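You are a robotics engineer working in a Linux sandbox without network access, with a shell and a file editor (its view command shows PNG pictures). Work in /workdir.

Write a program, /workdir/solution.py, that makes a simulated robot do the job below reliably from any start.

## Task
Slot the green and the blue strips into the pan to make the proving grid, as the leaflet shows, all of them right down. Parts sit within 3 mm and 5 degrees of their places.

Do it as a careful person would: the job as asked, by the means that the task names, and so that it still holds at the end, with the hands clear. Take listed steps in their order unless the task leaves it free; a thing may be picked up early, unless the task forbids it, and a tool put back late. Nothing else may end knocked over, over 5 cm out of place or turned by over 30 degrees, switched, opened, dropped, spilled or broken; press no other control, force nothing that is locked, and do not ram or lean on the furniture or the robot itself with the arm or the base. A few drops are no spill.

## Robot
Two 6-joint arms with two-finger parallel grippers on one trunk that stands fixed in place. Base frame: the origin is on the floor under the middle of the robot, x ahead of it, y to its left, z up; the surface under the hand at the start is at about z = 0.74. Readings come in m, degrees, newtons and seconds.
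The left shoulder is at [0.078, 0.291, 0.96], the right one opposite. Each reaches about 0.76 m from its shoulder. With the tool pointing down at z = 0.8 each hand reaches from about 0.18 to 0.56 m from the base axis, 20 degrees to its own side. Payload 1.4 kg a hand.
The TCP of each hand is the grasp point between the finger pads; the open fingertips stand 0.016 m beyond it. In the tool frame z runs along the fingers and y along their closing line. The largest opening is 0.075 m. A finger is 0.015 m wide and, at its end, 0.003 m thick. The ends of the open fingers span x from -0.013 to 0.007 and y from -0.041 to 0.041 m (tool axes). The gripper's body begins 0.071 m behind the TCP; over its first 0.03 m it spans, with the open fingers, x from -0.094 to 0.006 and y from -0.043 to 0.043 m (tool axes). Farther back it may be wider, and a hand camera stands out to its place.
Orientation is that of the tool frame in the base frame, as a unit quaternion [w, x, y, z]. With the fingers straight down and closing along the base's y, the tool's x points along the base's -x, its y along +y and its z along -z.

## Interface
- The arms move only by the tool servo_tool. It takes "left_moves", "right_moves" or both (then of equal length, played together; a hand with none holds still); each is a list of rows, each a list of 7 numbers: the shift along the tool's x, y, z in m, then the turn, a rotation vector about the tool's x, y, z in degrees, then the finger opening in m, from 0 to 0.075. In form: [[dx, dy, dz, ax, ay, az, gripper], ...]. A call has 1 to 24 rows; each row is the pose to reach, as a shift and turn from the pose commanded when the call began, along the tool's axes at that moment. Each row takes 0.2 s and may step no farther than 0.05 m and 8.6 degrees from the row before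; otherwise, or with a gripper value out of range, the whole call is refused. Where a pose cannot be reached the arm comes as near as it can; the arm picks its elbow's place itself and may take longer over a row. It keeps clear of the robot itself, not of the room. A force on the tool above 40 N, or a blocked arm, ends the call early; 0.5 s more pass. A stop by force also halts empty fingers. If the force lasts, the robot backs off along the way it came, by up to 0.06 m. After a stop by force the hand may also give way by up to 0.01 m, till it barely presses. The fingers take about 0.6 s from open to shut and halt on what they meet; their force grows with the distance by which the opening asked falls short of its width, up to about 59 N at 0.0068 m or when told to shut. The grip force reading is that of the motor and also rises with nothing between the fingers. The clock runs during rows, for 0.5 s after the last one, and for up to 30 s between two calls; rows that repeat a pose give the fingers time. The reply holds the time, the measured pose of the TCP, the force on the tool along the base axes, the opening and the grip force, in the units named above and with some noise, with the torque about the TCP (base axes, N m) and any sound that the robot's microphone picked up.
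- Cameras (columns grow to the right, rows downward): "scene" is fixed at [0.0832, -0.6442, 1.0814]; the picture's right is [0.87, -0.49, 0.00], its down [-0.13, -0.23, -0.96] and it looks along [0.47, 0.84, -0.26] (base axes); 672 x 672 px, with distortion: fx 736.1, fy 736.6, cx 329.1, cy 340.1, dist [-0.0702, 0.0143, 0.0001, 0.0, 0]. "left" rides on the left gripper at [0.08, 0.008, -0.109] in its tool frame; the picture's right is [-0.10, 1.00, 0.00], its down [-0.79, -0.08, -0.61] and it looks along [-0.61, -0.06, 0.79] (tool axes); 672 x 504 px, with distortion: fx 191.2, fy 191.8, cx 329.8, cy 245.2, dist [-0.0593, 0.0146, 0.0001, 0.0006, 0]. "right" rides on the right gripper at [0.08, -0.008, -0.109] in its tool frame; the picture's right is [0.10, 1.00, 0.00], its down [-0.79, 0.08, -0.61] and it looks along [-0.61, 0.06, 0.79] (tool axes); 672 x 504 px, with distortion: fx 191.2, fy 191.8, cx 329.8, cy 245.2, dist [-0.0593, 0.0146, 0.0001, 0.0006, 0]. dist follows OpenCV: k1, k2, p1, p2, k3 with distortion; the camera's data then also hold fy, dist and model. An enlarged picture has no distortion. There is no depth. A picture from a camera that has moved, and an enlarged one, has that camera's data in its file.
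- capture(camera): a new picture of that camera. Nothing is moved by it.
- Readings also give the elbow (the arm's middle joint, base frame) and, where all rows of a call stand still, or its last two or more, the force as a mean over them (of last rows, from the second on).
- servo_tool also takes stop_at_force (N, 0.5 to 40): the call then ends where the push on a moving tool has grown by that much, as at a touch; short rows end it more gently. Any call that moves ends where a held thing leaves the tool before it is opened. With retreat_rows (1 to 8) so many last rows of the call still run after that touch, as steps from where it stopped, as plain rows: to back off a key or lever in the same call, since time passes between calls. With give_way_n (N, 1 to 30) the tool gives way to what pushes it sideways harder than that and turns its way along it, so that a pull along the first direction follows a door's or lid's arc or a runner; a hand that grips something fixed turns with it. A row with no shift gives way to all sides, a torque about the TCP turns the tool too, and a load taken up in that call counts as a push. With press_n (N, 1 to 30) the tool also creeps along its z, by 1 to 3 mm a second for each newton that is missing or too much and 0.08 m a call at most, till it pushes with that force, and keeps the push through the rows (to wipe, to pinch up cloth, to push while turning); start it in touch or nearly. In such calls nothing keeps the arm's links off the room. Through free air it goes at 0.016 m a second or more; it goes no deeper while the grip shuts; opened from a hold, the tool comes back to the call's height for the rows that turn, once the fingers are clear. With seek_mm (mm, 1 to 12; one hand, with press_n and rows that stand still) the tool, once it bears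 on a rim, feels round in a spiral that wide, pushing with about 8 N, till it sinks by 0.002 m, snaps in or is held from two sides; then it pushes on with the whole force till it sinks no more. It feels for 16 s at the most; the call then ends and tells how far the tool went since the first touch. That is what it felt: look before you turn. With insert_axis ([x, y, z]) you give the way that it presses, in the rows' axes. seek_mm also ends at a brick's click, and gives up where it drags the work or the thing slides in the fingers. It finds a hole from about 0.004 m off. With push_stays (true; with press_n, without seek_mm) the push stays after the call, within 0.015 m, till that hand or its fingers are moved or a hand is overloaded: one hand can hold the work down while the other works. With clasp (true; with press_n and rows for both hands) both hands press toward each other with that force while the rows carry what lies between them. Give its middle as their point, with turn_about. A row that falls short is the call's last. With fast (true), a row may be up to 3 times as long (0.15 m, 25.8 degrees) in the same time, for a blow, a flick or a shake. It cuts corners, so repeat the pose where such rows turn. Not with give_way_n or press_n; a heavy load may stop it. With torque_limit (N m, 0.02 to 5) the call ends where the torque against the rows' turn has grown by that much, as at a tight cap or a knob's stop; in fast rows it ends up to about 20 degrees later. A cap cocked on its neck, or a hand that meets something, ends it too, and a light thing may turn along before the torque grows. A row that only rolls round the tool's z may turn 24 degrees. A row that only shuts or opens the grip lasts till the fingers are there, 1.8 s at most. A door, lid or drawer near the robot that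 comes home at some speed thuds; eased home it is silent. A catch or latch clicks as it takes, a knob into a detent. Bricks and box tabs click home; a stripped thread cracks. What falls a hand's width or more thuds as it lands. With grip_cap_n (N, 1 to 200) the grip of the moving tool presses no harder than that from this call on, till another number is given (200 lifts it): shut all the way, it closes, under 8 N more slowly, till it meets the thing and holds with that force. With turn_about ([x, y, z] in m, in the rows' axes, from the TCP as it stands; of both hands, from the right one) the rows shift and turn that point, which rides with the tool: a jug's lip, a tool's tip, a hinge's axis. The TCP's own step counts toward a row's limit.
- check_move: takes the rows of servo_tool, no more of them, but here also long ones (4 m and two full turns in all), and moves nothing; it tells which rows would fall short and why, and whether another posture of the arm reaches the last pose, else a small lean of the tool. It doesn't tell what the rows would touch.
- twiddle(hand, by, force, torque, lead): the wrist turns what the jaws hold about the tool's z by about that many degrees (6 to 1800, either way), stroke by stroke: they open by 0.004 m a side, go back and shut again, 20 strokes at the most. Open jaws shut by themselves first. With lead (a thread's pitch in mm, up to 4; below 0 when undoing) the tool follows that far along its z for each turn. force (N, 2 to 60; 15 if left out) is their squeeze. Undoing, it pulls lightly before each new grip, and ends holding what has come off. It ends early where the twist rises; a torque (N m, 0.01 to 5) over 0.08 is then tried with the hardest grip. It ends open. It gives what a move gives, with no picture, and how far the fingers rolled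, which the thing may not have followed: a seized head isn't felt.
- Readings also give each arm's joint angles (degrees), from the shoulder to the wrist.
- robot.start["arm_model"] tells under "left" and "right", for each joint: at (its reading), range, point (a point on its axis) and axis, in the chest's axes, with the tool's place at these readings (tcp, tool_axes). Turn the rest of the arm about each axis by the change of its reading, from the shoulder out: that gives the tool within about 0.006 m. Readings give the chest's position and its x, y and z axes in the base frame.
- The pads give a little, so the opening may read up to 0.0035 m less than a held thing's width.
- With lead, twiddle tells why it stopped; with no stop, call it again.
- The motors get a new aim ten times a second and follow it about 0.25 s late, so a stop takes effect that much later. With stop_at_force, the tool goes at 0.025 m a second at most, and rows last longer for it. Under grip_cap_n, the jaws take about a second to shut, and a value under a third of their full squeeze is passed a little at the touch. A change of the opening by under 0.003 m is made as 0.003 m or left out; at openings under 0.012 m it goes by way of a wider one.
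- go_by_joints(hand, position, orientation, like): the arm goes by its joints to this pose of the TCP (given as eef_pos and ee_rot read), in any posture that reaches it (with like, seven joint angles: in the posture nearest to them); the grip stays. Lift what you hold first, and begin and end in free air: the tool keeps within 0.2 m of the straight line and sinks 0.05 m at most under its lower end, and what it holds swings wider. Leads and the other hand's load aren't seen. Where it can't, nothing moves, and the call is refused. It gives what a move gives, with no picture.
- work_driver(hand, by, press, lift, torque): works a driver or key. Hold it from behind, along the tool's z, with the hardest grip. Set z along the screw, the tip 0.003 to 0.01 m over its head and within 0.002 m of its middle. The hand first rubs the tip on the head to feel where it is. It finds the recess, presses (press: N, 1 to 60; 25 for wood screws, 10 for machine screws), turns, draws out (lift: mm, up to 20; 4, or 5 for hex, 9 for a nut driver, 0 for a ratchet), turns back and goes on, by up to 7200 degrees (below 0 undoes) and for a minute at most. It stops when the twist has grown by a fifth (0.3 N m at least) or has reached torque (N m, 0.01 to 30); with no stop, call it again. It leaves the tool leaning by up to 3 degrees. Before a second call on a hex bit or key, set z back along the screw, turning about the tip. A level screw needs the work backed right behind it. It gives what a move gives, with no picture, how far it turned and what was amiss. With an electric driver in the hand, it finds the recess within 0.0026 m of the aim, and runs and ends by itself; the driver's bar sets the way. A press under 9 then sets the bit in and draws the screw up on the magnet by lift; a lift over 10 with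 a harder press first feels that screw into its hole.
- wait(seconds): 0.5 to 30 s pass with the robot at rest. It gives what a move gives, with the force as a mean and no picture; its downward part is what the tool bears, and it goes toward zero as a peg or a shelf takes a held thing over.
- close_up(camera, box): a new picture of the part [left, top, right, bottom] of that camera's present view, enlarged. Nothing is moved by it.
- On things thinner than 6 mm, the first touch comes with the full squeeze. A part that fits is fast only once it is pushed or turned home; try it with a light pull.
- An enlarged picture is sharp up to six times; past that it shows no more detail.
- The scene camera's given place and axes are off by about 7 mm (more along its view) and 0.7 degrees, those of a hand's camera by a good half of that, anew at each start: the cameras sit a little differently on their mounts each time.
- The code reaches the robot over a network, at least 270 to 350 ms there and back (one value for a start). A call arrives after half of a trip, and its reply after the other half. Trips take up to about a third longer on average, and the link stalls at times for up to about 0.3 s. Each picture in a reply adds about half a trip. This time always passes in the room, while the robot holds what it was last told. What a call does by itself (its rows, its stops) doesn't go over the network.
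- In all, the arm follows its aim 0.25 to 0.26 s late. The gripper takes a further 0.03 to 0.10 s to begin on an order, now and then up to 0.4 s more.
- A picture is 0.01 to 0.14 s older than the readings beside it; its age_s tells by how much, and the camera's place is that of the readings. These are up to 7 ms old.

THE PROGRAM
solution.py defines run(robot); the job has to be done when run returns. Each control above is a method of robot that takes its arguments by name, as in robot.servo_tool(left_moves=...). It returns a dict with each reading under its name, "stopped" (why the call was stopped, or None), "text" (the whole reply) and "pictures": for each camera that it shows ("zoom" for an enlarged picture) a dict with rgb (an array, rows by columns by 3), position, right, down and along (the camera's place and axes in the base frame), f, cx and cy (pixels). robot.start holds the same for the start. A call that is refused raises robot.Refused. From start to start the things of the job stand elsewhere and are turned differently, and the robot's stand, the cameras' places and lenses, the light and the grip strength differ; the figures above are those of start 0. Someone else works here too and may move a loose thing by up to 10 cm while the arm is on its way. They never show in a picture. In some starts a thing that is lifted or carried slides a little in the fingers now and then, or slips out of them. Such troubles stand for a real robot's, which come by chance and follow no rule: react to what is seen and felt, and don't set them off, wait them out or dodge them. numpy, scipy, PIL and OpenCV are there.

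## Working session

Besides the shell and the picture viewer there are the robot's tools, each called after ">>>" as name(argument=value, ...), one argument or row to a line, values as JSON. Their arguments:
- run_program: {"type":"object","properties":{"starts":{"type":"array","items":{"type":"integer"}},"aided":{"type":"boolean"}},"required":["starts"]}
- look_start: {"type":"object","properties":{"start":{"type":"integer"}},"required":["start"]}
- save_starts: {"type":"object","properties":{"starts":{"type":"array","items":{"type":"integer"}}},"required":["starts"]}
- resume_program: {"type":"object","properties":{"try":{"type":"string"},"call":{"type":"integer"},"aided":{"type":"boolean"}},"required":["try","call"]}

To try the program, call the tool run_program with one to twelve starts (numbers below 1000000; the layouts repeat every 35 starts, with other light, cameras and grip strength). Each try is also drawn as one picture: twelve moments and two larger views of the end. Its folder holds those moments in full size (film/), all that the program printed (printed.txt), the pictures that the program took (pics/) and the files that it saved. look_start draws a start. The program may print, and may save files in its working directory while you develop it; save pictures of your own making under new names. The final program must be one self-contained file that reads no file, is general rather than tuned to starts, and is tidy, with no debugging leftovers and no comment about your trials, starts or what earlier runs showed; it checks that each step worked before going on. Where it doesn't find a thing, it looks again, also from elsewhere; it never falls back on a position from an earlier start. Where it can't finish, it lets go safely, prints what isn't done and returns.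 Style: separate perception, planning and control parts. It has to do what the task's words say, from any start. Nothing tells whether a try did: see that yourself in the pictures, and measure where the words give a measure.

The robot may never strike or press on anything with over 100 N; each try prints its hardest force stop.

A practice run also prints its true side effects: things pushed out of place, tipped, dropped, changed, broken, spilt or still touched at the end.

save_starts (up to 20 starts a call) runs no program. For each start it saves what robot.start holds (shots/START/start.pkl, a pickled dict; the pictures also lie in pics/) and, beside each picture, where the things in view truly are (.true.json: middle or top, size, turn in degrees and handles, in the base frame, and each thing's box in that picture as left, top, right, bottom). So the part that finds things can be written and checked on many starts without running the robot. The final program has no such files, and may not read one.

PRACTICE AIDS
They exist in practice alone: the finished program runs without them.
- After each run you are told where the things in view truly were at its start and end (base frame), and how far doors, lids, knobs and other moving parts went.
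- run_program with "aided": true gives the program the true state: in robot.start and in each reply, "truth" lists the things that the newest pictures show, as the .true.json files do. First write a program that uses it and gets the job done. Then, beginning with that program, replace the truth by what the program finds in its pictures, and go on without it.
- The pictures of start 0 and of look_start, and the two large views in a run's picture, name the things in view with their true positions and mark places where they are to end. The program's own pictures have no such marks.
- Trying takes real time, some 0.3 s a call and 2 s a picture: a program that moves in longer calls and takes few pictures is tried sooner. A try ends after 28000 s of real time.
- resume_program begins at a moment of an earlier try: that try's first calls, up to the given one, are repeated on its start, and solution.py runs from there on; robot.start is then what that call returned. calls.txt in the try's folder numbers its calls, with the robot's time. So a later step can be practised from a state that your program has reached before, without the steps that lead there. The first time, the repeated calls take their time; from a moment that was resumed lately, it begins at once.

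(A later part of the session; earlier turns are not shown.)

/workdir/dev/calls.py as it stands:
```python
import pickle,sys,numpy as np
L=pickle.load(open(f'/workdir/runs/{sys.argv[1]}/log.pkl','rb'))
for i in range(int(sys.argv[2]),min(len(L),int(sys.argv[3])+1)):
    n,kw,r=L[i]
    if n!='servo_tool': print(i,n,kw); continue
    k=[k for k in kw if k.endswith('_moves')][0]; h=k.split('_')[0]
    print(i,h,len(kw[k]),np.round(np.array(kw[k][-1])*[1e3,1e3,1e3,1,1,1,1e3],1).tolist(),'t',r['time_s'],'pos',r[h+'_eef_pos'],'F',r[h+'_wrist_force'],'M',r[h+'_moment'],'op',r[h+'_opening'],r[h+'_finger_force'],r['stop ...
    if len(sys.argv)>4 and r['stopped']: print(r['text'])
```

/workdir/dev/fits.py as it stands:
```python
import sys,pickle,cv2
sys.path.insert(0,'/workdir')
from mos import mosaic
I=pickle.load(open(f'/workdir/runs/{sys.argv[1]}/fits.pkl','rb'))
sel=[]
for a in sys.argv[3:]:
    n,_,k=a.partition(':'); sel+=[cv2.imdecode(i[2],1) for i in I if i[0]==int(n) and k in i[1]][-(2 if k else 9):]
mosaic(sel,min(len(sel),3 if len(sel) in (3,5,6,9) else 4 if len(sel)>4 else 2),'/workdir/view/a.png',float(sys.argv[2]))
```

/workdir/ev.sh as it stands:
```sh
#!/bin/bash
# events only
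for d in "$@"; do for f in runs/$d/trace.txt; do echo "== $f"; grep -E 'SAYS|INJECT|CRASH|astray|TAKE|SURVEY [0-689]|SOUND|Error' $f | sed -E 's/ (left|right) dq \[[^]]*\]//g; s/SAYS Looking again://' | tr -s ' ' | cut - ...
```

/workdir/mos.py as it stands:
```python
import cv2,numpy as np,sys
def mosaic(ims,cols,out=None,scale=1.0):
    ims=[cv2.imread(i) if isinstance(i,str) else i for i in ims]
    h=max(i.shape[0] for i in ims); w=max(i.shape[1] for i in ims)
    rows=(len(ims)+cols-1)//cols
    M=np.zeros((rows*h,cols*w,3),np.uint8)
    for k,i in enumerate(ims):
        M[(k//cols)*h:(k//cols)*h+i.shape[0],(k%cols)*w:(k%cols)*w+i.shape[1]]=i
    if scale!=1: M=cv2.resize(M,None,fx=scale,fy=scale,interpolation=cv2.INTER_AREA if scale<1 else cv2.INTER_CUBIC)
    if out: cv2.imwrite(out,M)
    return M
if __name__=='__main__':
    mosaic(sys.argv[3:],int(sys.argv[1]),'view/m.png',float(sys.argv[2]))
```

>>> run_program(
  starts=[43,44,45,48,49,51,52,53,54,55],
  aided=true,
)

```text
start 43: the program ran to its end; ended at 1251 s after 491 calls; force stops 0; side effects: none; picture: runs/023_start43/film.png
truly, at the start (base frame, m): slotted pan middle [0.458, 0.071, 0.754], turned -89.0 degrees; long green strip middle [0.49, 0.21, 0.764], turned 0.0 degrees; long green strip middle [0.49, 0.246, 0.764], turned 0.0 degrees; long green strip middle [0.49, 0.282, 0.764], turned 0.0 degrees; short blue strip middle [0.49, -0.11, 0.764], turned 0.0 degrees; short blue strip middle [0.49, -0.146, 0.764], turned 0.0 degrees; short blue strip middle [0.49, -0.182, 0.764], turned 0.0 degrees; short blue strip middle [0.49, -0.218, 0.764], turned 0.0 degrees; brass screw cap middle [0.455, 0.495, 0.747], turned -90.0 degrees; small crock middle [0.535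, -0.42, 0.812], turned -180.0 degrees; red knob middle [0.51, 0.425, 0.755], turned -90.0 degrees; press stand middle [0.515, 0.62, 0.781], turned -90.0 degrees; plunger middle [0.565, 0.495, 0.794], turned -90.0 degrees; brass noodle die middle [0.455, 0.745, 0.745], turned -90.0 degrees
truly, at the end (base frame, m): slotted pan middle [0.359, 0.06, 0.754], turned -89.0 degrees; long green strip middle [0.401, 0.06, 0.767], turned -89.0 degrees; long green strip middle [0.359, 0.059, 0.767], turned -89.0 degrees; long green strip middle [0.317, 0.058, 0.767], turned -89.0 degrees; short blue strip middle [0.36, -0.003, 0.767], turned 1.0 degrees; short blue strip middle [0.359, 0.039, 0.767], turned 1.0 degrees; short blue strip middle [0.359, 0.08, 0.767], turned 1.0 degrees; short blue strip middle [0.358, 0.123, 0.767], turned -179.0 degrees; small crock middle [0.535, -0.42, 0.812], turned -180.0 degrees; red knob middle [0.51, 0.425, 0.755], turned -90.0 degrees; brass screw cap middle [0.455, 0.495, 0.747], turned -90.0 degrees; plunger middle [0.565, 0.495, 0.794], turned -90.0 degrees; press stand middle [0.515, 0.62, 0.781], turned -90.0 degrees
[104] injected drop; [377] injected drop

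start 44: the program ran to its end; ended at 1218 s after 471 calls; force stops 0; side effects: none; picture: runs/023_start44/film.png
truly, at the start (base frame, m): slotted pan middle [0.451, 0.041, 0.754], turned -99.0 degrees; long green strip middle [0.49, 0.21, 0.764], turned 0.0 degrees; long green strip middle [0.49, 0.246, 0.764], turned 0.0 degrees; long green strip middle [0.49, 0.282, 0.764], turned 0.0 degrees; short blue strip middle [0.49, -0.11, 0.764], turned 0.0 degrees; short blue strip middle [0.49, -0.146, 0.764], turned 0.0 degrees; short blue strip middle [0.49, -0.182, 0.764], turned 0.0 degrees; short blue strip middle [0.49, -0.218, 0.764], turned 0.0 degrees; small crock middle [0.535, -0.42, 0.812], turned 180.0 degrees; red knob middle [0.51, 0.425, 0.755], turned -90.0 degrees; brass screw cap middle [0.455, 0.495, 0.747], turned -90.0 degrees; plunger middle [0.565, 0.495, 0.794], turned -90.0 degrees
truly, at the end (base frame, m): slotted pan middle [0.349, 0.058, 0.754], turned -99.0 degrees; long green strip middle [0.391, 0.051, 0.767], turned -99.0 degrees; long green strip middle [0.349, 0.058, 0.767], turned -99.0 degrees; long green strip middle [0.308, 0.064, 0.767], turned -99.0 degrees; short blue strip middle [0.359, 0.12, 0.767], turned 171.0 degrees; short blue strip middle [0.339, -0.004, 0.767], turned -9.0 degrees; short blue strip middle [0.346, 0.037, 0.767], turned -9.0 degrees; short blue strip middle [0.353, 0.079, 0.767], turned -9.0 degrees; small crock middle [0.535, -0.42, 0.812], turned 180.0 degrees; red knob middle [0.51, 0.425, 0.755], turned -90.0 degrees; brass screw cap middle [0.455, 0.495, 0.747], turned -90.0 degrees; plunger middle [0.565, 0.495, 0.794], turned -90.0 degrees; press stand middle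 [0.515, 0.62, 0.781], turned -90.0 degrees
[164] injected drop; [258] injected drop

start 45: the program ran to its end; ended at 1075 s after 432 calls; force stops 0; side effects: none; picture: runs/023_start45/film.png
truly, at the start (base frame, m): slotted pan middle [0.468, 0.055, 0.754], turned -95.0 degrees; long green strip middle [0.49, 0.21, 0.764], turned 0.0 degrees; long green strip middle [0.49, 0.246, 0.764], turned 0.0 degrees; long green strip middle [0.49, 0.282, 0.764], turned 0.0 degrees; short blue strip middle [0.49, -0.11, 0.764], turned 0.0 degrees; short blue strip middle [0.49, -0.146, 0.764], turned 0.0 degrees; short blue strip middle [0.49, -0.182, 0.764], turned 0.0 degrees; short blue strip middle [0.49, -0.218, 0.764], turned 0.0 degrees; brass screw cap middle [0.455, 0.495, 0.747], turned -90.0 degrees; small crock middle [0.535, -0.42, 0.812], turned 180.0 degrees; red knob middle [0.51, 0.425, 0.755], turned -90.0 degrees; press stand middle [0.515, 0.62, 0.781], turned -90.0 degrees; plunger middle [0.565, 0.495, 0.794], turned -90.0 degrees; brass noodle die middle [0.455, 0.745, 0.745], turned -90.0 degrees
truly, at the end (base frame, m): slotted pan middle [0.367, 0.059, 0.754], turned -94.0 degrees; long green strip middle [0.409, 0.056, 0.767], turned -94.0 degrees; long green strip middle [0.367, 0.059, 0.767], turned -94.0 degrees; long green strip middle [0.325, 0.062, 0.767], turned -94.0 degrees; short blue strip middle [0.362, -0.004, 0.767], turned -4.0 degrees; short blue strip middle [0.366, 0.038, 0.767], turned -4.0 degrees; short blue strip middle [0.369, 0.08, 0.767], turned -4.0 degrees; short blue strip middle [0.372, 0.122, 0.767], turned -4.0 degrees; small crock middle [0.535, -0.42, 0.812], turned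 180.0 degrees; red knob middle [0.51, 0.425, 0.755], turned -90.0 degrees; brass screw cap middle [0.455, 0.495, 0.747], turned -90.0 degrees; plunger middle [0.565, 0.495, 0.794], turned -90.0 degrees; press stand middle [0.515, 0.62, 0.781], turned -90.0 degrees
[134] injected drop; [241] injected drop

start 48: the program ran to its end; ended at 1171 s after 466 calls; force stops 0; side effects: none; picture: runs/023_start48/film.png
truly, at the start (base frame, m): slotted pan middle [0.463, 0.046, 0.754], turned -75.0 degrees; long green strip middle [0.49, 0.21, 0.764], turned 0.0 degrees; long green strip middle [0.49, 0.246, 0.764], turned 0.0 degrees; long green strip middle [0.49, 0.282, 0.764], turned 0.0 degrees; short blue strip middle [0.49, -0.11, 0.764], turned 0.0 degrees; short blue strip middle [0.49, -0.146, 0.764], turned 0.0 degrees; short blue strip middle [0.49, -0.182, 0.764], turned 0.0 degrees; short blue strip middle [0.49, -0.218, 0.764], turned 0.0 degrees; small crock middle [0.535, -0.42, 0.812], turned 180.0 degrees; red knob middle [0.51, 0.425, 0.755], turned -90.0 degrees; proving grid leaflet middle [0.73, 0.086, 0.873], turned -91.0 degrees
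truly, at the end (base frame, m): slotted pan middle [0.383, 0.039, 0.754], turned -74.0 degrees; long green strip middle [0.423, 0.05, 0.767], turned -74.0 degrees; long green strip middle [0.383, 0.038, 0.767], turned -74.0 degrees; long green strip middle [0.343, 0.027, 0.767], turned 106.0 degrees; short blue strip middle [0.366, 0.099, 0.767], turned -164.0 degrees; short blue strip middle [0.4, -0.022, 0.767], turned 16.0 degrees; short blue strip middle [0.388, 0.018, 0.767], turned 16.0 degrees; short blue strip middle [0.377, 0.059, 0.767], turned 16.0 degrees; small crock middle [0.535, -0.42, 0.812], turned 180.0 degrees; red knob middle [0.51, 0.425, 0.755], turned -90.0 degrees; brass screw cap middle [0.455, 0.495, 0.747], turned -90.0 degrees; plunger middle [0.565, 0.495, 0.794], turned -90.0 degrees; press stand middle [0.515, 0.62, 0.781], turned -90.0 degrees; proving grid leaflet middle [0.73, 0.086, 0.873], turned -91.0 degrees
[107] injected drop; [246] injected drop

start 49: the program ran to its end; ended at 1096 s after 429 calls; force stops 0; side effects: none; picture: runs/023_start49/film.png
truly, at the start (base frame, m): slotted pan middle [0.475, 0.043, 0.754], turned -85.0 degrees; long green strip middle [0.49, 0.21, 0.764], turned 0.0 degrees; long green strip middle [0.49, 0.246, 0.764], turned 0.0 degrees; long green strip middle [0.49, 0.282, 0.764], turned 0.0 degrees; short blue strip middle [0.49, -0.11, 0.764], turned 0.0 degrees; short blue strip middle [0.49, -0.146, 0.764], turned 0.0 degrees; short blue strip middle [0.49, -0.182, 0.764], turned 0.0 degrees; short blue strip middle [0.49, -0.218, 0.764], turned 0.0 degrees; brass screw cap middle [0.455, 0.495, 0.747], turned -90.0 degrees; small crock middle [0.535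, -0.42, 0.812], turned 180.0 degrees; red knob middle [0.51, 0.425, 0.755], turned -90.0 degrees; press stand middle [0.515, 0.62, 0.781], turned -90.0 degrees; plunger middle [0.565, 0.495, 0.794], turned -90.0 degrees; brass noodle die middle [0.455, 0.745, 0.745], turned -90.0 degrees
truly, at the end (base frame, m): slotted pan middle [0.417, 0.042, 0.754], turned -85.0 degrees; long green strip middle [0.459, 0.046, 0.767], turned -85.0 degrees; long green strip middle [0.417, 0.042, 0.767], turned -85.0 degrees; long green strip middle [0.375, 0.038, 0.767], turned -85.0 degrees; short blue strip middle [0.423, -0.021, 0.767], turned 5.0 degrees; short blue strip middle [0.419, 0.021, 0.767], turned 5.0 degrees; short blue strip middle [0.415, 0.063, 0.767], turned 5.0 degrees; short blue strip middle [0.411, 0.105, 0.767], turned 5.0 degrees; small crock middle [0.535, -0.42, 0.812], turned 180.0 degrees; red knob middle [0.51, 0.425, 0.755], turned -90.0 degrees; brass screw cap middle [0.455, 0.495, 0.747], turned -90.0 degrees; plunger middle [0.565, 0.495, 0.794], turned -90.0 degrees; press stand middle [0.515, 0.62, 0.781], turned -90.0 degrees
[99] injected drop; [338] injected drop

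start 51: the program ran to its end; ended at 3229 s after 1184 calls; force stops 1, the hardest at 40 N; side effects: none; picture: runs/023_start51/film.png
truly, at the start (base frame, m): slotted pan middle [0.47, 0.123, 0.754], turned 172.0 degrees; long green strip middle [0.54, 0.26, 0.764], turned 0.0 degrees; long green strip middle [0.54, 0.296, 0.764], turned 0.0 degrees; long green strip middle [0.54, 0.332, 0.764], turned 0.0 degrees; short blue strip middle [0.54, -0.06, 0.764], turned 0.0 degrees; short blue strip middle [0.54, -0.096, 0.764], turned 0.0 degrees; short blue strip middle [0.54, -0.132, 0.764], turned 0.0 degrees; short blue strip middle [0.54, -0.168, 0.764], turned 0.0 degrees; brass screw cap middle [0.505, 0.545, 0.747], turned -90.0 degrees; small crock middle [0.585, -0.37, 0.812], turned -180.0 degrees; red knob middle [0.56, 0.475, 0.755], turned -90.0 degrees; press stand middle [0.565, 0.67, 0.781], turned -90.0 degrees; plunger middle [0.615, 0.545, 0.794], turned -90.0 degrees
truly, at the end (base frame, m): slotted pan middle [0.341, 0.145, 0.754], turned 167.0 degrees; long green strip middle [0.332, 0.104, 0.767], turned 167.0 degrees; long green strip middle [0.35, 0.186, 0.767], turned -13.0 degrees; long green strip middle [0.341, 0.145, 0.767], turned -13.0 degrees; short blue strip middle [0.402, 0.131, 0.767], turned 77.0 degrees; short blue strip middle [0.361, 0.14, 0.767], turned 77.0 degrees; short blue strip middle [0.32, 0.15, 0.767], turned 77.0 degrees; short blue strip middle [0.279, 0.159, 0.767], turned 77.0 degrees; small crock middle [0.585, -0.37, 0.812], turned -180.0 degrees; red knob middle [0.56, 0.475, 0.755], turned -90.0 degrees; brass screw cap middle [0.505, 0.545, 0.747], turned -90.0 degrees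; plunger middle [0.615, 0.545, 0.794], turned -90.0 degrees
 sight and reach; [783] injected drop; [839] the right hand was stopped:  15 (right hand): the held thing lef; [874] the right hand was stopped:  1 (right hand): the force on the to; [919] the right hand did not get hold of a blue strip; [960] the right hand did not get hold of a blue strip; [998] the left hand did not get hold of a blue strip; [1039] the left hand did not get hold of a blue strip

start 52: the program ran to its end; ended at 1069 s after 422 calls; force stops 0; side effects: none; picture: runs/023_start52/film.png
truly, at the start (base frame, m): slotted pan middle [0.394, 0.052, 0.754], turned 178.0 degrees; long green strip middle [0.49, 0.21, 0.764], turned 0.0 degrees; long green strip middle [0.49, 0.246, 0.764], turned 0.0 degrees; long green strip middle [0.49, 0.282, 0.764], turned 0.0 degrees; short blue strip middle [0.49, -0.11, 0.764], turned 0.0 degrees; short blue strip middle [0.49, -0.146, 0.764], turned 0.0 degrees; short blue strip middle [0.49, -0.182, 0.764], turned 0.0 degrees; short blue strip middle [0.49, -0.218, 0.764], turned 0.0 degrees; small crock middle [0.535, -0.42, 0.812], turned -180.0 degrees; red knob middle [0.51, 0.425, 0.755], turned -90.0 degrees; brass screw cap middle [0.455, 0.495, 0.747], turned -90.0 degrees
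truly, at the end (base frame, m): slotted pan middle [0.394, 0.052, 0.754], turned 178.0 degrees; long green strip middle [0.396, 0.094, 0.767], turned -2.0 degrees; long green strip middle [0.393, 0.01, 0.767], turned 178.0 degrees; long green strip middle [0.394, 0.052, 0.767], turned -2.0 degrees; short blue strip middle [0.457, 0.05, 0.767], turned 88.0 degrees; short blue strip middle [0.415, 0.051, 0.767], turned 88.0 degrees; short blue strip middle [0.373, 0.053, 0.767], turned 88.0 degrees; short blue strip middle [0.331, 0.055, 0.767], turned 88.0 degrees; small crock middle [0.535, -0.42, 0.812], turned -180.0 degrees; red knob middle [0.51, 0.425, 0.755], turned -90.0 degrees; brass screw cap middle [0.455, 0.495, 0.747], turned -90.0 degrees; plunger middle [0.565, 0.495, 0.794], turned -90.0 degrees; press stand middle [0.515, 0.62, 0.781], turned -90.0 degrees
[77] injected drop; [205] injected drop

start 53: the program ran to its end; ended at 1422 s after 564 calls; force stops 0; side effects: none; picture: runs/023_start53/film.png
truly, at the start (base frame, m): slotted pan middle [0.553, 0.092, 0.754], turned -178.0 degrees; long green strip middle [0.54, 0.26, 0.764], turned 0.0 degrees; long green strip middle [0.54, 0.296, 0.764], turned 0.0 degrees; long green strip middle [0.54, 0.332, 0.764], turned 0.0 degrees; short blue strip middle [0.54, -0.06, 0.764], turned 0.0 degrees; short blue strip middle [0.54, -0.096, 0.764], turned 0.0 degrees; short blue strip middle [0.54, -0.132, 0.764], turned 0.0 degrees; short blue strip middle [0.54, -0.168, 0.764], turned 0.0 degrees; small crock middle [0.585, -0.37, 0.812], turned 180.0 degrees; brass screw cap middle [0.505, 0.545, 0.747], turned -90.0 degrees; red knob middle [0.56, 0.475, 0.755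], turned -90.0 degrees; press stand middle [0.565, 0.67, 0.781], turned -90.0 degrees; plunger middle [0.615, 0.545, 0.794], turned -90.0 degrees
truly, at the end (base frame, m): slotted pan middle [0.377, 0.086, 0.754], turned -178.0 degrees; long green strip middle [0.376, 0.128, 0.767], turned 2.0 degrees; long green strip middle [0.377, 0.086, 0.767], turned 2.0 degrees; long green strip middle [0.379, 0.044, 0.767], turned 2.0 degrees; short blue strip middle [0.44, 0.088, 0.767], turned 92.0 degrees; short blue strip middle [0.398, 0.087, 0.767], turned 92.0 degrees; short blue strip middle [0.356, 0.085, 0.767], turned 92.0 degrees; short blue strip middle [0.314, 0.084, 0.767], turned 92.0 degrees; small crock middle [0.585, -0.37, 0.812], turned 180.0 degrees; red knob middle [0.56, 0.475, 0.755], turned -90.0 degrees; brass screw cap middle [0.505, 0.545, 0.747], turned -90.0 degrees; plunger middle [0.615, 0.545, 0.794], turned -90.0 degrees
[174] injected drop; [372] injected drop; [409] the right hand was stopped:  4 (right hand): the held thing left; [450] the right hand was stopped:  6 (right hand): the held thing left

start 54: the program ran to its end; ended at 1268 s after 499 calls; force stops 0; side effects: none; picture: runs/023_start54/film.png
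truly, at the start (base frame, m): slotted pan middle [0.512, 0.042, 0.754], turned -93.0 degrees; long green strip middle [0.49, 0.21, 0.764], turned 0.0 degrees; long green strip middle [0.49, 0.246, 0.764], turned 0.0 degrees; long green strip middle [0.49, 0.282, 0.764], turned 0.0 degrees; short blue strip middle [0.49, -0.11, 0.764], turned 0.0 degrees; short blue strip middle [0.49, -0.146, 0.764], turned 0.0 degrees; short blue strip middle [0.49, -0.182, 0.764], turned 0.0 degrees; short blue strip middle [0.49, -0.218, 0.764], turned 0.0 degrees; brass screw cap middle [0.455, 0.495, 0.747], turned -90.0 degrees; small crock middle [0.535, -0.42, 0.812], turned -180.0 degrees; red knob middle [0.51, 0.425, 0.755], turned -90.0 degrees; press stand middle [0.515, 0.62, 0.781], turned -90.0 degrees; plunger middle [0.565, 0.495, 0.794], turned -90.0 degrees; brass noodle die middle [0.455, 0.745, 0.745], turned -90.0 degrees
truly, at the end (base frame, m): slotted pan middle [0.391, 0.048, 0.754], turned -93.0 degrees; long green strip middle [0.433, 0.046, 0.767], turned -93.0 degrees; long green strip middle [0.391, 0.048, 0.767], turned -93.0 degrees; long green strip middle [0.349, 0.05, 0.767], turned -93.0 degrees; short blue strip middle [0.388, -0.015, 0.767], turned 177.0 degrees; short blue strip middle [0.39, 0.027, 0.767], turned -3.0 degrees; short blue strip middle [0.392, 0.069, 0.767], turned -3.0 degrees; short blue strip middle [0.394, 0.111, 0.767], turned -3.0 degrees; small crock middle [0.535, -0.42, 0.812], turned -180.0 degrees; red knob middle [0.51, 0.425, 0.755], turned -90.0 degrees; brass screw cap middle [0.455, 0.495, 0.747], turned -90.0 degrees; plunger middle [0.565, 0.495, 0.794], turned -90.0 degrees; press stand middle [0.515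, 0.62, 0.781], turned -90.0 degrees
[107] injected drop; [274] injected drop

start 55: the program ran to its end; ended at 2135 s after 763 calls; force stops 0; side effects: none; picture: runs/023_start55/film.png
truly, at the start (base frame, m): slotted pan middle [0.466, 0.047, 0.754], turned -105.0 degrees; long green strip middle [0.49, 0.21, 0.764], turned 0.0 degrees; long green strip middle [0.49, 0.246, 0.764], turned 0.0 degrees; long green strip middle [0.49, 0.282, 0.764], turned 0.0 degrees; short blue strip middle [0.49, -0.11, 0.764], turned 0.0 degrees; short blue strip middle [0.49, -0.146, 0.764], turned 0.0 degrees; short blue strip middle [0.49, -0.182, 0.764], turned 0.0 degrees; short blue strip middle [0.49, -0.218, 0.764], turned 0.0 degrees; brass screw cap middle [0.455, 0.495, 0.747], turned -90.0 degrees; small crock middle [0.535, -0.42, 0.812], turned 180.0 degrees; red knob middle [0.51, 0.425, 0.755], turned -90.0 degrees; press stand middle [0.515, 0.62, 0.781], turned -90.0 degrees; plunger middle [0.565, 0.495, 0.794], turned -90.0 degrees; brass noodle die middle [0.455, 0.745, 0.745], turned -90.0 degrees
truly, at the end (base frame, m): slotted pan middle [0.35, 0.068, 0.754], turned -104.0 degrees; long green strip middle [0.391, 0.057, 0.767], turned -104.0 degrees; long green strip middle [0.35, 0.068, 0.767], turned -104.0 degrees; long green strip middle [0.309, 0.078, 0.767], turned -104.0 degrees; short blue strip middle [0.334, 0.007, 0.767], turned -14.0 degrees; short blue strip middle [0.345, 0.048, 0.767], turned -14.0 degrees; short blue strip middle [0.472, -0.065, 0.76], turned 9.0 degrees; short blue strip middle [0.356, 0.088, 0.767], turned -14.0 degrees; small crock middle [0.535, -0.42, 0.812], turned 180.0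 degrees; red knob middle [0.51, 0.425, 0.755], turned -90.0 degrees; brass screw cap middle [0.455, 0.495, 0.747], turned -90.0 degrees; plunger middle [0.565, 0.495, 0.794], turned -90.0 degrees; press stand middle [0.515, 0.62, 0.781], turned -90.0 degrees
d reach; [593] no blue strip is within sight and reach; [621] no blue strip is within sight and reach; [649] no blue strip is within sight and reach; [677] no blue strip is within sight and reach; [705] no blue strip is within sight and reach; [733] no blue strip is within sight and reach; [761] no blue strip is within sight and reach; [763] SAYS Not done: 1 blue strip(s) not right down in the pan
```

```bash
cd /workdir && W=130 ./ev.sh 023_start55 | head -24; W=130 ./ev.sh 023_start51 023_start53
```

```text
== runs/023_start55/trace.txt
[165] INJECT drop green 4 of 19
[167] injected drop
[193] green [476.3 240.6 757.7] ypr [157.1 -0.1 -0.1] astray 
[195] TAKE left [-5.4 0. 34. ] ypr [180. 10. 180.] tool [471.4 242.6 791.7] ypr [ 157.1 9.9 -180. ]
[308] INJECT drop blue 4 of 13
[310] injected drop
[336] blue [ 459.3 -104.8 771.4] ypr [179.9 -0.3 138.5] astray 
[377] TAKE left [ 79.8 -14. 20. ] ypr [165. 0. 90.] tool [539.1 -81.2 765.2] ypr [-168.7 9.6 -130.6]
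[386] the left hand did not get hold of a blue strip
[413] blue [470.4 -70.5 774.1] ypr [ 3.7 0.3 149.3] astray 
[415] TAKE right [-30. 14. 20.] ypr [-180. 0. -90.] tool [441.9 -94.6 764.3] ypr [-176.3 -0.3 120.7]
[424] the right hand did not get hold of a blue strip
[451] blue [469.2 -62. 776.7] ypr [ 8.6 -0.2 161.3] astray 
[453] no blue strip is within sight and reach
[479] blue [469.2 -62.3 776.8] ypr [ 8.6 -0.4 161.4] astray 
[481] no blue strip is within sight and reach
[507] blue [470.3 -62. 776.1] ypr [ 8.6 -0.1 161.6] astray 
[509] no blue strip is within sight and reach
[535] blue [469.1 -62.4 776.5] ypr [ 8.7 -0.3 161.3] astray 
[537] no blue strip is within sight and reach
[563] blue [468.8 -62.3 776.7] ypr [ 8.6 -0.3 161.4] astray 
[565] no blue strip is within sight and reach
[591] blue [470.6 -62.4 776.1] ypr [ 8.7 -0.3 161.6] astray 
== runs/023_start51/trace.txt
[102] INJECT drop green 4 of 8
[104] injected drop
[130] green [467.3 212.9 774.7] ypr [-167. -8.9 112.9] astray 
[132] TAKE left [-57.2 -14. 20. ] ypr [165. 0. 90.] tool [407.6 223.6 788.5] ypr [-161.2 5. -157.3]
[146] TAKE right [-2.9 0. 34. ] ypr [180. 20. 180.] tool [348.9 -93.7 886.8] ypr [-150.2 17.3 148. ]
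[194] green [ 325. -299.1 894. ] ypr [ 0.5 15.3 0.3] astray held
[232] green [ 324.8 -299. 894.1] ypr [ 0.5 15.5 0.3] astray held
[269] green [ 324.8 -298.9 894.1] ypr [ 0.5 15.5 0.3] astray held
[269] the right hand cannot reach [0.3 0.2 0.8]
[285] green [ 324.8 -298.9 894.1] ypr [ 0.5 15.5 0.3] astray held
[323] green [ 324.8 -298.9 894.2] ypr [ 0.5 15.5 0.3] astray held
[361] green [ 325. -299.1 894.2] ypr [ 0.5 15.3 0.3] astray held
[399] green [ 325. -299.1 894.2] ypr [ 0.5 15.3 0.3] astray held
[399] the right hand cannot reach [0.3 0.2 0.8]
[415] green [ 324.8 -299.1 894.3] ypr [ 0.5 15.5 0.3] astray held
[415] TAKE: set_down True
[448] green [ 296.5 -302.5 781.8] ypr [-60.3 0.3 179.9] astray 
[522] no green strip is within sight and reach
[548] green [ 297. -303.4 741.3] ypr [-60.2 -0.1 -0.3] astray 
[550] TAKE right [-0.5 0. 34. ] ypr [180. 30. 180.] tool [ 296.8 -302.8 775.3] ypr [ 119.8 30.1 -180. ]
[596] green [ 318. -299.5 897.3] ypr [-0.3 24.5 -0.2] astray held
[634] green [ 318.1 -300. 897.7] ypr [-0.3 24.5 -0.2] astray held
[671] green [ 318.1 -299.9 897.8] ypr [-0.3 24.5 -0.2] astray held
[781] INJECT drop blue 13 of 14
[783] injected drop
[809] blue [333.8 49.6 771. ] ypr [-104. 18. 86.9] astray 
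[811] TAKE left [-56.2 14. 20. ] ypr [-165. 0. -90.] tool [326.9 101.6 802.6] ypr [ 76.8 -3. -177. ]
[825] TAKE right [-23.9 0. 34. ] ypr [180. 20. 180.] tool [342.5 46.2 882.9] ypr [ -25.5 14.1 -133.1]
[839] SOUND heard thud
[839] the right hand was stopped: stopped in row 15 (right hand): the held thing left the tool; the commanded pose is now the meas
[865] blue [ 361.8 -119.6 745.5] ypr [64.4 -0.4 96.7] astray 
[867] TAKE right [-30. 14. 20.] ypr [-180. 0. -90.] tool [ 368.2 -156. 756.9] ypr [-115.6 0.4 173.3]
[874] the right hand was stopped: stopped in row 1 (right hand): the force on the tool passed its limit at 40 N (the readings are 
[905] blue [ 345.5 -113.3 746.5] ypr [-115.6 0.7 -97.1] astray 
[907] TAKE right [-30. 14. 20.] ypr [-180. 0. -90.] tool [ 352. -149.8 757.5] ypr [-115.6 0.7 172.9]
[919] the right hand did not get hold of a blue strip
[946] blue [ 324.6 -100.2 746.5] ypr [59.7 -0.6 95.9] astray 
[948] TAKE right [-30. 14. 20.] ypr [-180. 0. -90.] tool [ 327.9 -137. 758. ] ypr [-120.3 0.6 174.1]
[960] the right hand did not get hold of a blue strip
[987] blue [309.6 -91.5 745.3] ypr [-120.5 0.2 -93.9] astray 
[989] TAKE left [-34.2 -14. 20. ] ypr [165. 0. 90.] tool [345. -72.7 758. ] ypr [ 60.5 14.7 -175.9]
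[998] the left hand did not get hold of a blue strip
[1028] blue [272.9 -82. 744.9] ypr [74. 0.1 95.5] astray 
[1030] TAKE left [-30. -14. 20.] ypr [180. 0. 90.] tool [301.6 -59. 756.9] ypr [ 74. 0.1 -174.5]
[1039] the left hand did not get hold of a blue strip
[1069] blue [257.8 -76.7 745. ] ypr [74.4 0.3 93.7] astray 
[1071] TAKE left [-30. -14. 20.] ypr [180. 0. 90.] tool [286. -53.3 757.5] ypr [ 74.4 0.3 -176.3]
[1086] TAKE right [-23.9 0. 34. ] ypr [180. 20. 180.] tool [336.3 -32. 881.8] ypr [-154.6 13.9 132.8]
== runs/023_start53/trace.txt
[172] INJECT drop green 10 of 14
[174] injected drop
[200] green [419.9 111.5 762.7] ypr [175.3 7.5 -42.5] astray 
[202] TAKE left [78. 14. 20.] ypr [-180. 0. -90.] tool [493.6 102.3 796.9] ypr [ 175.3 7.5 -132.5]
[216] TAKE right [-5.4 0. 34. ] ypr [180. 10. 180.] tool [342.3 -23.8 882.5] ypr [-167.3 7.1 134.2]
[370] INJECT drop blue 9 of 17
[372] injected drop
[398] blue [421.7 -49.4 761.5] ypr [-143.4 8.7 -96.7] astray 
[400] TAKE right [-30. 14. 20.] ypr [-180. 0. -90.] tool [409.4 -85.4 768.4] ypr [-143.4 8.7 173.3]
[409] the right hand was stopped: stopped in row 4 (right hand): the held thing left the tool; the commanded pose is now the measu
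[436] blue [412.7 -53.6 762.2] ypr [ 39.4 -7.6 100.5] astray 
[438] TAKE right [-30. 14. 20.] ypr [-180. 0. -90.] tool [402.8 -90.5 768.3] ypr [-140.6 7.6 169.5]
[450] the right hand was stopped: stopped in row 6 (right hand): the held thing left the tool; the commanded pose is now the measu
[476] blue [ 378.5 -151.6 752.8] ypr [29.4 -5.2 88.6] astray 
[478] TAKE right [-30. 14. 20.] ypr [-180. 0. -90.] tool [ 360.9 -184. 764.5] ypr [-150.6 5.2 -178.6]
[493] TAKE left [-26.4 0. 34. ] ypr [180. 10. 180.] tool [331.4 109.1 886.7] ypr [ 145. 8.7 -149.1]
```

```bash
cd /workdir && grep -h -E 'PICKED.*opening 0.0[1-9]' runs/02[013]_*/trace.txt | wc -l; python3 dev/calls.py 023_start53 406 409 | cut -c1-180; python3 dev/calls.py 023_start53 444 450 | cut -c1-180; python3 dev/calls.py 023_start51 829 839 | cut -c1-180;  python3 dev/calls.py 023_start51 872 874 | cut -c1-180; python3 dev/calls.py 021_start15 318 321 | cut -c1-180; python3 dev/fits.py 023_start53 0.7 404 442 449
```

```text
30
406 right 4 [-0.0, 0.0, 0.0, -0.0, -0.0, 0.0, 40.0] t 985.5 pos [0.416, -0.0784, 0.7656] F [-1.8, -0.6, 1.1] M [0.02, -0.05, -0.04] op 0.0403 0.5  
407 right 2 [-0.0, 0.0, 0.0, -0.0, -0.0, 0.0, 0.0] t 987.0 pos [0.416, -0.0785, 0.7656] F [-0.2, -1.1, -0.1] M [0.05, -0.01, 0.0] op 0.0387 50.6  
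408 right 10 [-2.7, -0.2, -26.6, 0.2, -0.3, 0.1, 0.0] t 989.8 pos [0.4107, -0.0842, 0.7825] F [-0.7, 0.1, -0.2] M [0.0, -0.03, 0.02] op 0.0387 50.5  
409 right 4 [-9.2, 6.7, -51.2, -0.0, 0.0, 0.0, 0.0] t 991.4 pos [0.4129, -0.0835, 0.8261] F [1.4, 0.5, 0.1] M [-0.03, -0.02, 0.02] op 0.0 41.1 stopped in row 4 (right hand): the he
444 right 4 [0.0, -0.0, 0.0, 0.0, 0.0, -0.0, 40.0] t 1099.3 pos [0.4079, -0.0831, 0.7651] F [-0.9, -0.8, 0.3] M [0.0, 0.0, 0.02] op 0.04 0.3  
445 right 2 [0.0, -0.0, 0.0, 0.0, 0.0, -0.0, 0.0] t 1100.7 pos [0.4079, -0.0831, 0.7651] F [-0.3, 0.3, 0.2] M [0.04, -0.07, 0.01] op 0.0391 49.9  
446 right 10 [-2.6, -0.5, -26.7, 0.3, -0.4, 0.1, 0.0] t 1103.5 pos [0.405, -0.0885, 0.7815] F [0.1, 0.3, -0.9] M [-0.01, 0.0, 0.02] op 0.0391 50.2  
447 right 4 [-8.3, 10.4, -51.5, -0.0, 0.0, 0.0, 0.0] t 1105.1 pos [0.4045, -0.0899, 0.8334] F [0.2, 0.4, -1.6] M [0.01, -0.02, 0.0] op 0.0391 50.1  
448 left 4 [0.0, -0.0, -0.0, -0.0, -0.0, -0.0, 75.0] t 1106.7 pos [0.3397, 0.2977, 0.9331] F [0.4, 0.2, -0.1] M [-0.04, 0.01, 0.01] op 0.075 0.0  
449 right 2 [0.0, 5.4, -18.7, -0.3, 0.9, 0.3, 0.0] t 1107.9 pos [0.4013, -0.0912, 0.854] F [-1.8, -0.7, -1.3] M [0.01, 0.0, 0.01] op 0.0391 49.7  
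450 right 8 [169.9, -100.6, -119.7, 16.0, -2.4, 39.1, 0.0] t 1109.8 pos [0.3642, -0.2267, 0.9078] F [2.2, 0.2, 0.7] M [0.03, -0.04, -0.02] op 0.0 40.7 stopped in row 6 (right hand)
829 close_up {'camera': 'right', 'box': [308, 76, 362, 279]}
830 right 1 [3.0, -7.3, 1.9, 0.2, 0.4, -0.0, 20.0] t 2218.1 pos [0.3311, 0.0258, 0.9186] F [-0.3, -1.9, 0.2] M [0.05, -0.02, 0.01] op 0.0204 0.0  
831 right 20 [0.0, 0.0, 0.0, 0.0, 0.0, 0.0, 20.0] t 2223.0 pos [0.3312, 0.026, 0.9153] F [-0.8, -0.1, -0.3] M [-0.02, 0.01, 0.03] op 0.0204 0.0  
832 close_up {'camera': 'right', 'box': [308, 74, 365, 278]}
833 right 14 [13.0, 2.4, 39.5, -0.1, 0.1, -0.0, 20.0] t 2227.2 pos [0.35, 0.0471, 0.8873] F [-0.4, -1.4, 0.9] M [0.01, 0.0, 0.01] op 0.0204 0.0  
834 right 4 [-0.0, 0.0, 0.0, 0.0, -0.0, -0.0, 4.0] t 2228.9 pos [0.3499, 0.0472, 0.8874] F [0.3, -1.1, -0.2] M [0.03, 0.0, 0.0] op 0.004 3.3  
835 right 2 [-0.0, 0.0, 0.0, 0.0, -0.0, -0.0, 0.0] t 2230.1 pos [0.3501, 0.0471, 0.8874] F [0.3, -1.0, 0.4] M [-0.01, 0.04, 0.04] op 0.0032 49.7  
836 left 4 [-0.0, -0.0, 0.0, -0.0, -0.0, 0.0, 54.8] t 2231.9 pos [0.2938, 0.1098, 0.8903] F [-1.2, -0.1, 0.2] M [-0.01, 0.02, 0.0] op 0.0548 0.0  
837 left 5 [-1.4, -0.5, -40.0, -0.2, -0.2, 0.0, 54.8] t 2233.8 pos [0.3024, 0.1357, 0.9135] F [0.0, 0.9, -0.7] M [0.03, 0.01, -0.01] op 0.0548 0.1  
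838 left 12 [40.2, 83.8, -127.5, -49.6, -10.4, -28.6, 54.8] t 2237.2 pos [0.3334, 0.2893, 0.9309] F [3.4, 0.2, -0.8] M [-0.01, 0.05, -0.02] op 0.0548 0.0  
839 right 24 [110.0, 176.3, -289.9, 4.4, 62.0, 135.3, 0.0] t 2241.0 pos [0.3338, -0.1684, 0.9091] F [0.1, 0.2, -0.8] M [0.02, -0.01, 0.03] op 0.0 38.4 stopped in row 15 (right hand
872 right 16 [0.3, 5.1, 51.1, -0.6, 0.3, -0.1, 56.0] t 2340.6 pos [0.3658, -0.1597, 0.7587] F [-0.2, -0.9, 5.7] M [-0.07, -0.06, 0.0] op 0.056 0.0  
873 right 4 [-0.0, 0.0, 0.0, 0.0, 0.0, -0.0, 40.0] t 2342.3 pos [0.3689, -0.159, 0.758] F [0.0, -0.6, 3.8] M [-0.05, -0.06, 0.01] op 0.0404 0.0  
874 right 2 [-0.0, 0.0, 0.0, 0.0, 0.0, -0.0, 0.0] t 2343.3 pos [0.3703, -0.1601, 0.7603] F [1.6, 1.1, -0.1] M [0.02, 0.01, 0.02] op 0.0258 0.1 stopped in row 1 (right hand): the fo
318 right 18 [22.4, -4.1, 48.4, 0.6, 1.6, -0.2, 56.0] t 818.9 pos [0.4046, -0.0201, 0.8042] F [-0.8, -2.8, 1.5] M [0.02, -0.04, -0.02] op 0.0561 0.1  
319 right 4 [0.0, 0.0, 0.0, 0.0, -0.0, -0.0, 40.0] t 825.5 pos [0.4039, -0.0223, 0.8043] F [0.2, -1.0, 0.8] M [-0.02, 0.01, 0.04] op 0.0403 1.2  
320 right 2 [0.0, 0.0, 0.0, 0.0, -0.0, -0.0, 0.0] t 826.9 pos [0.4039, -0.0227, 0.8043] F [-0.2, -1.4, 1.3] M [0.02, 0.01, 0.02] op 0.0387 53.5  
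321 right 11 [-12.8, 3.7, -27.7, -1.0, -1.6, 0.1, 0.0] t 829.3 pos [0.4117, -0.0224, 0.8198] F [0.5, 0.5, -0.8] M [-0.02, 0.01, -0.02] op 0.0 41.3 stopped in row 9 (right hand): th
```

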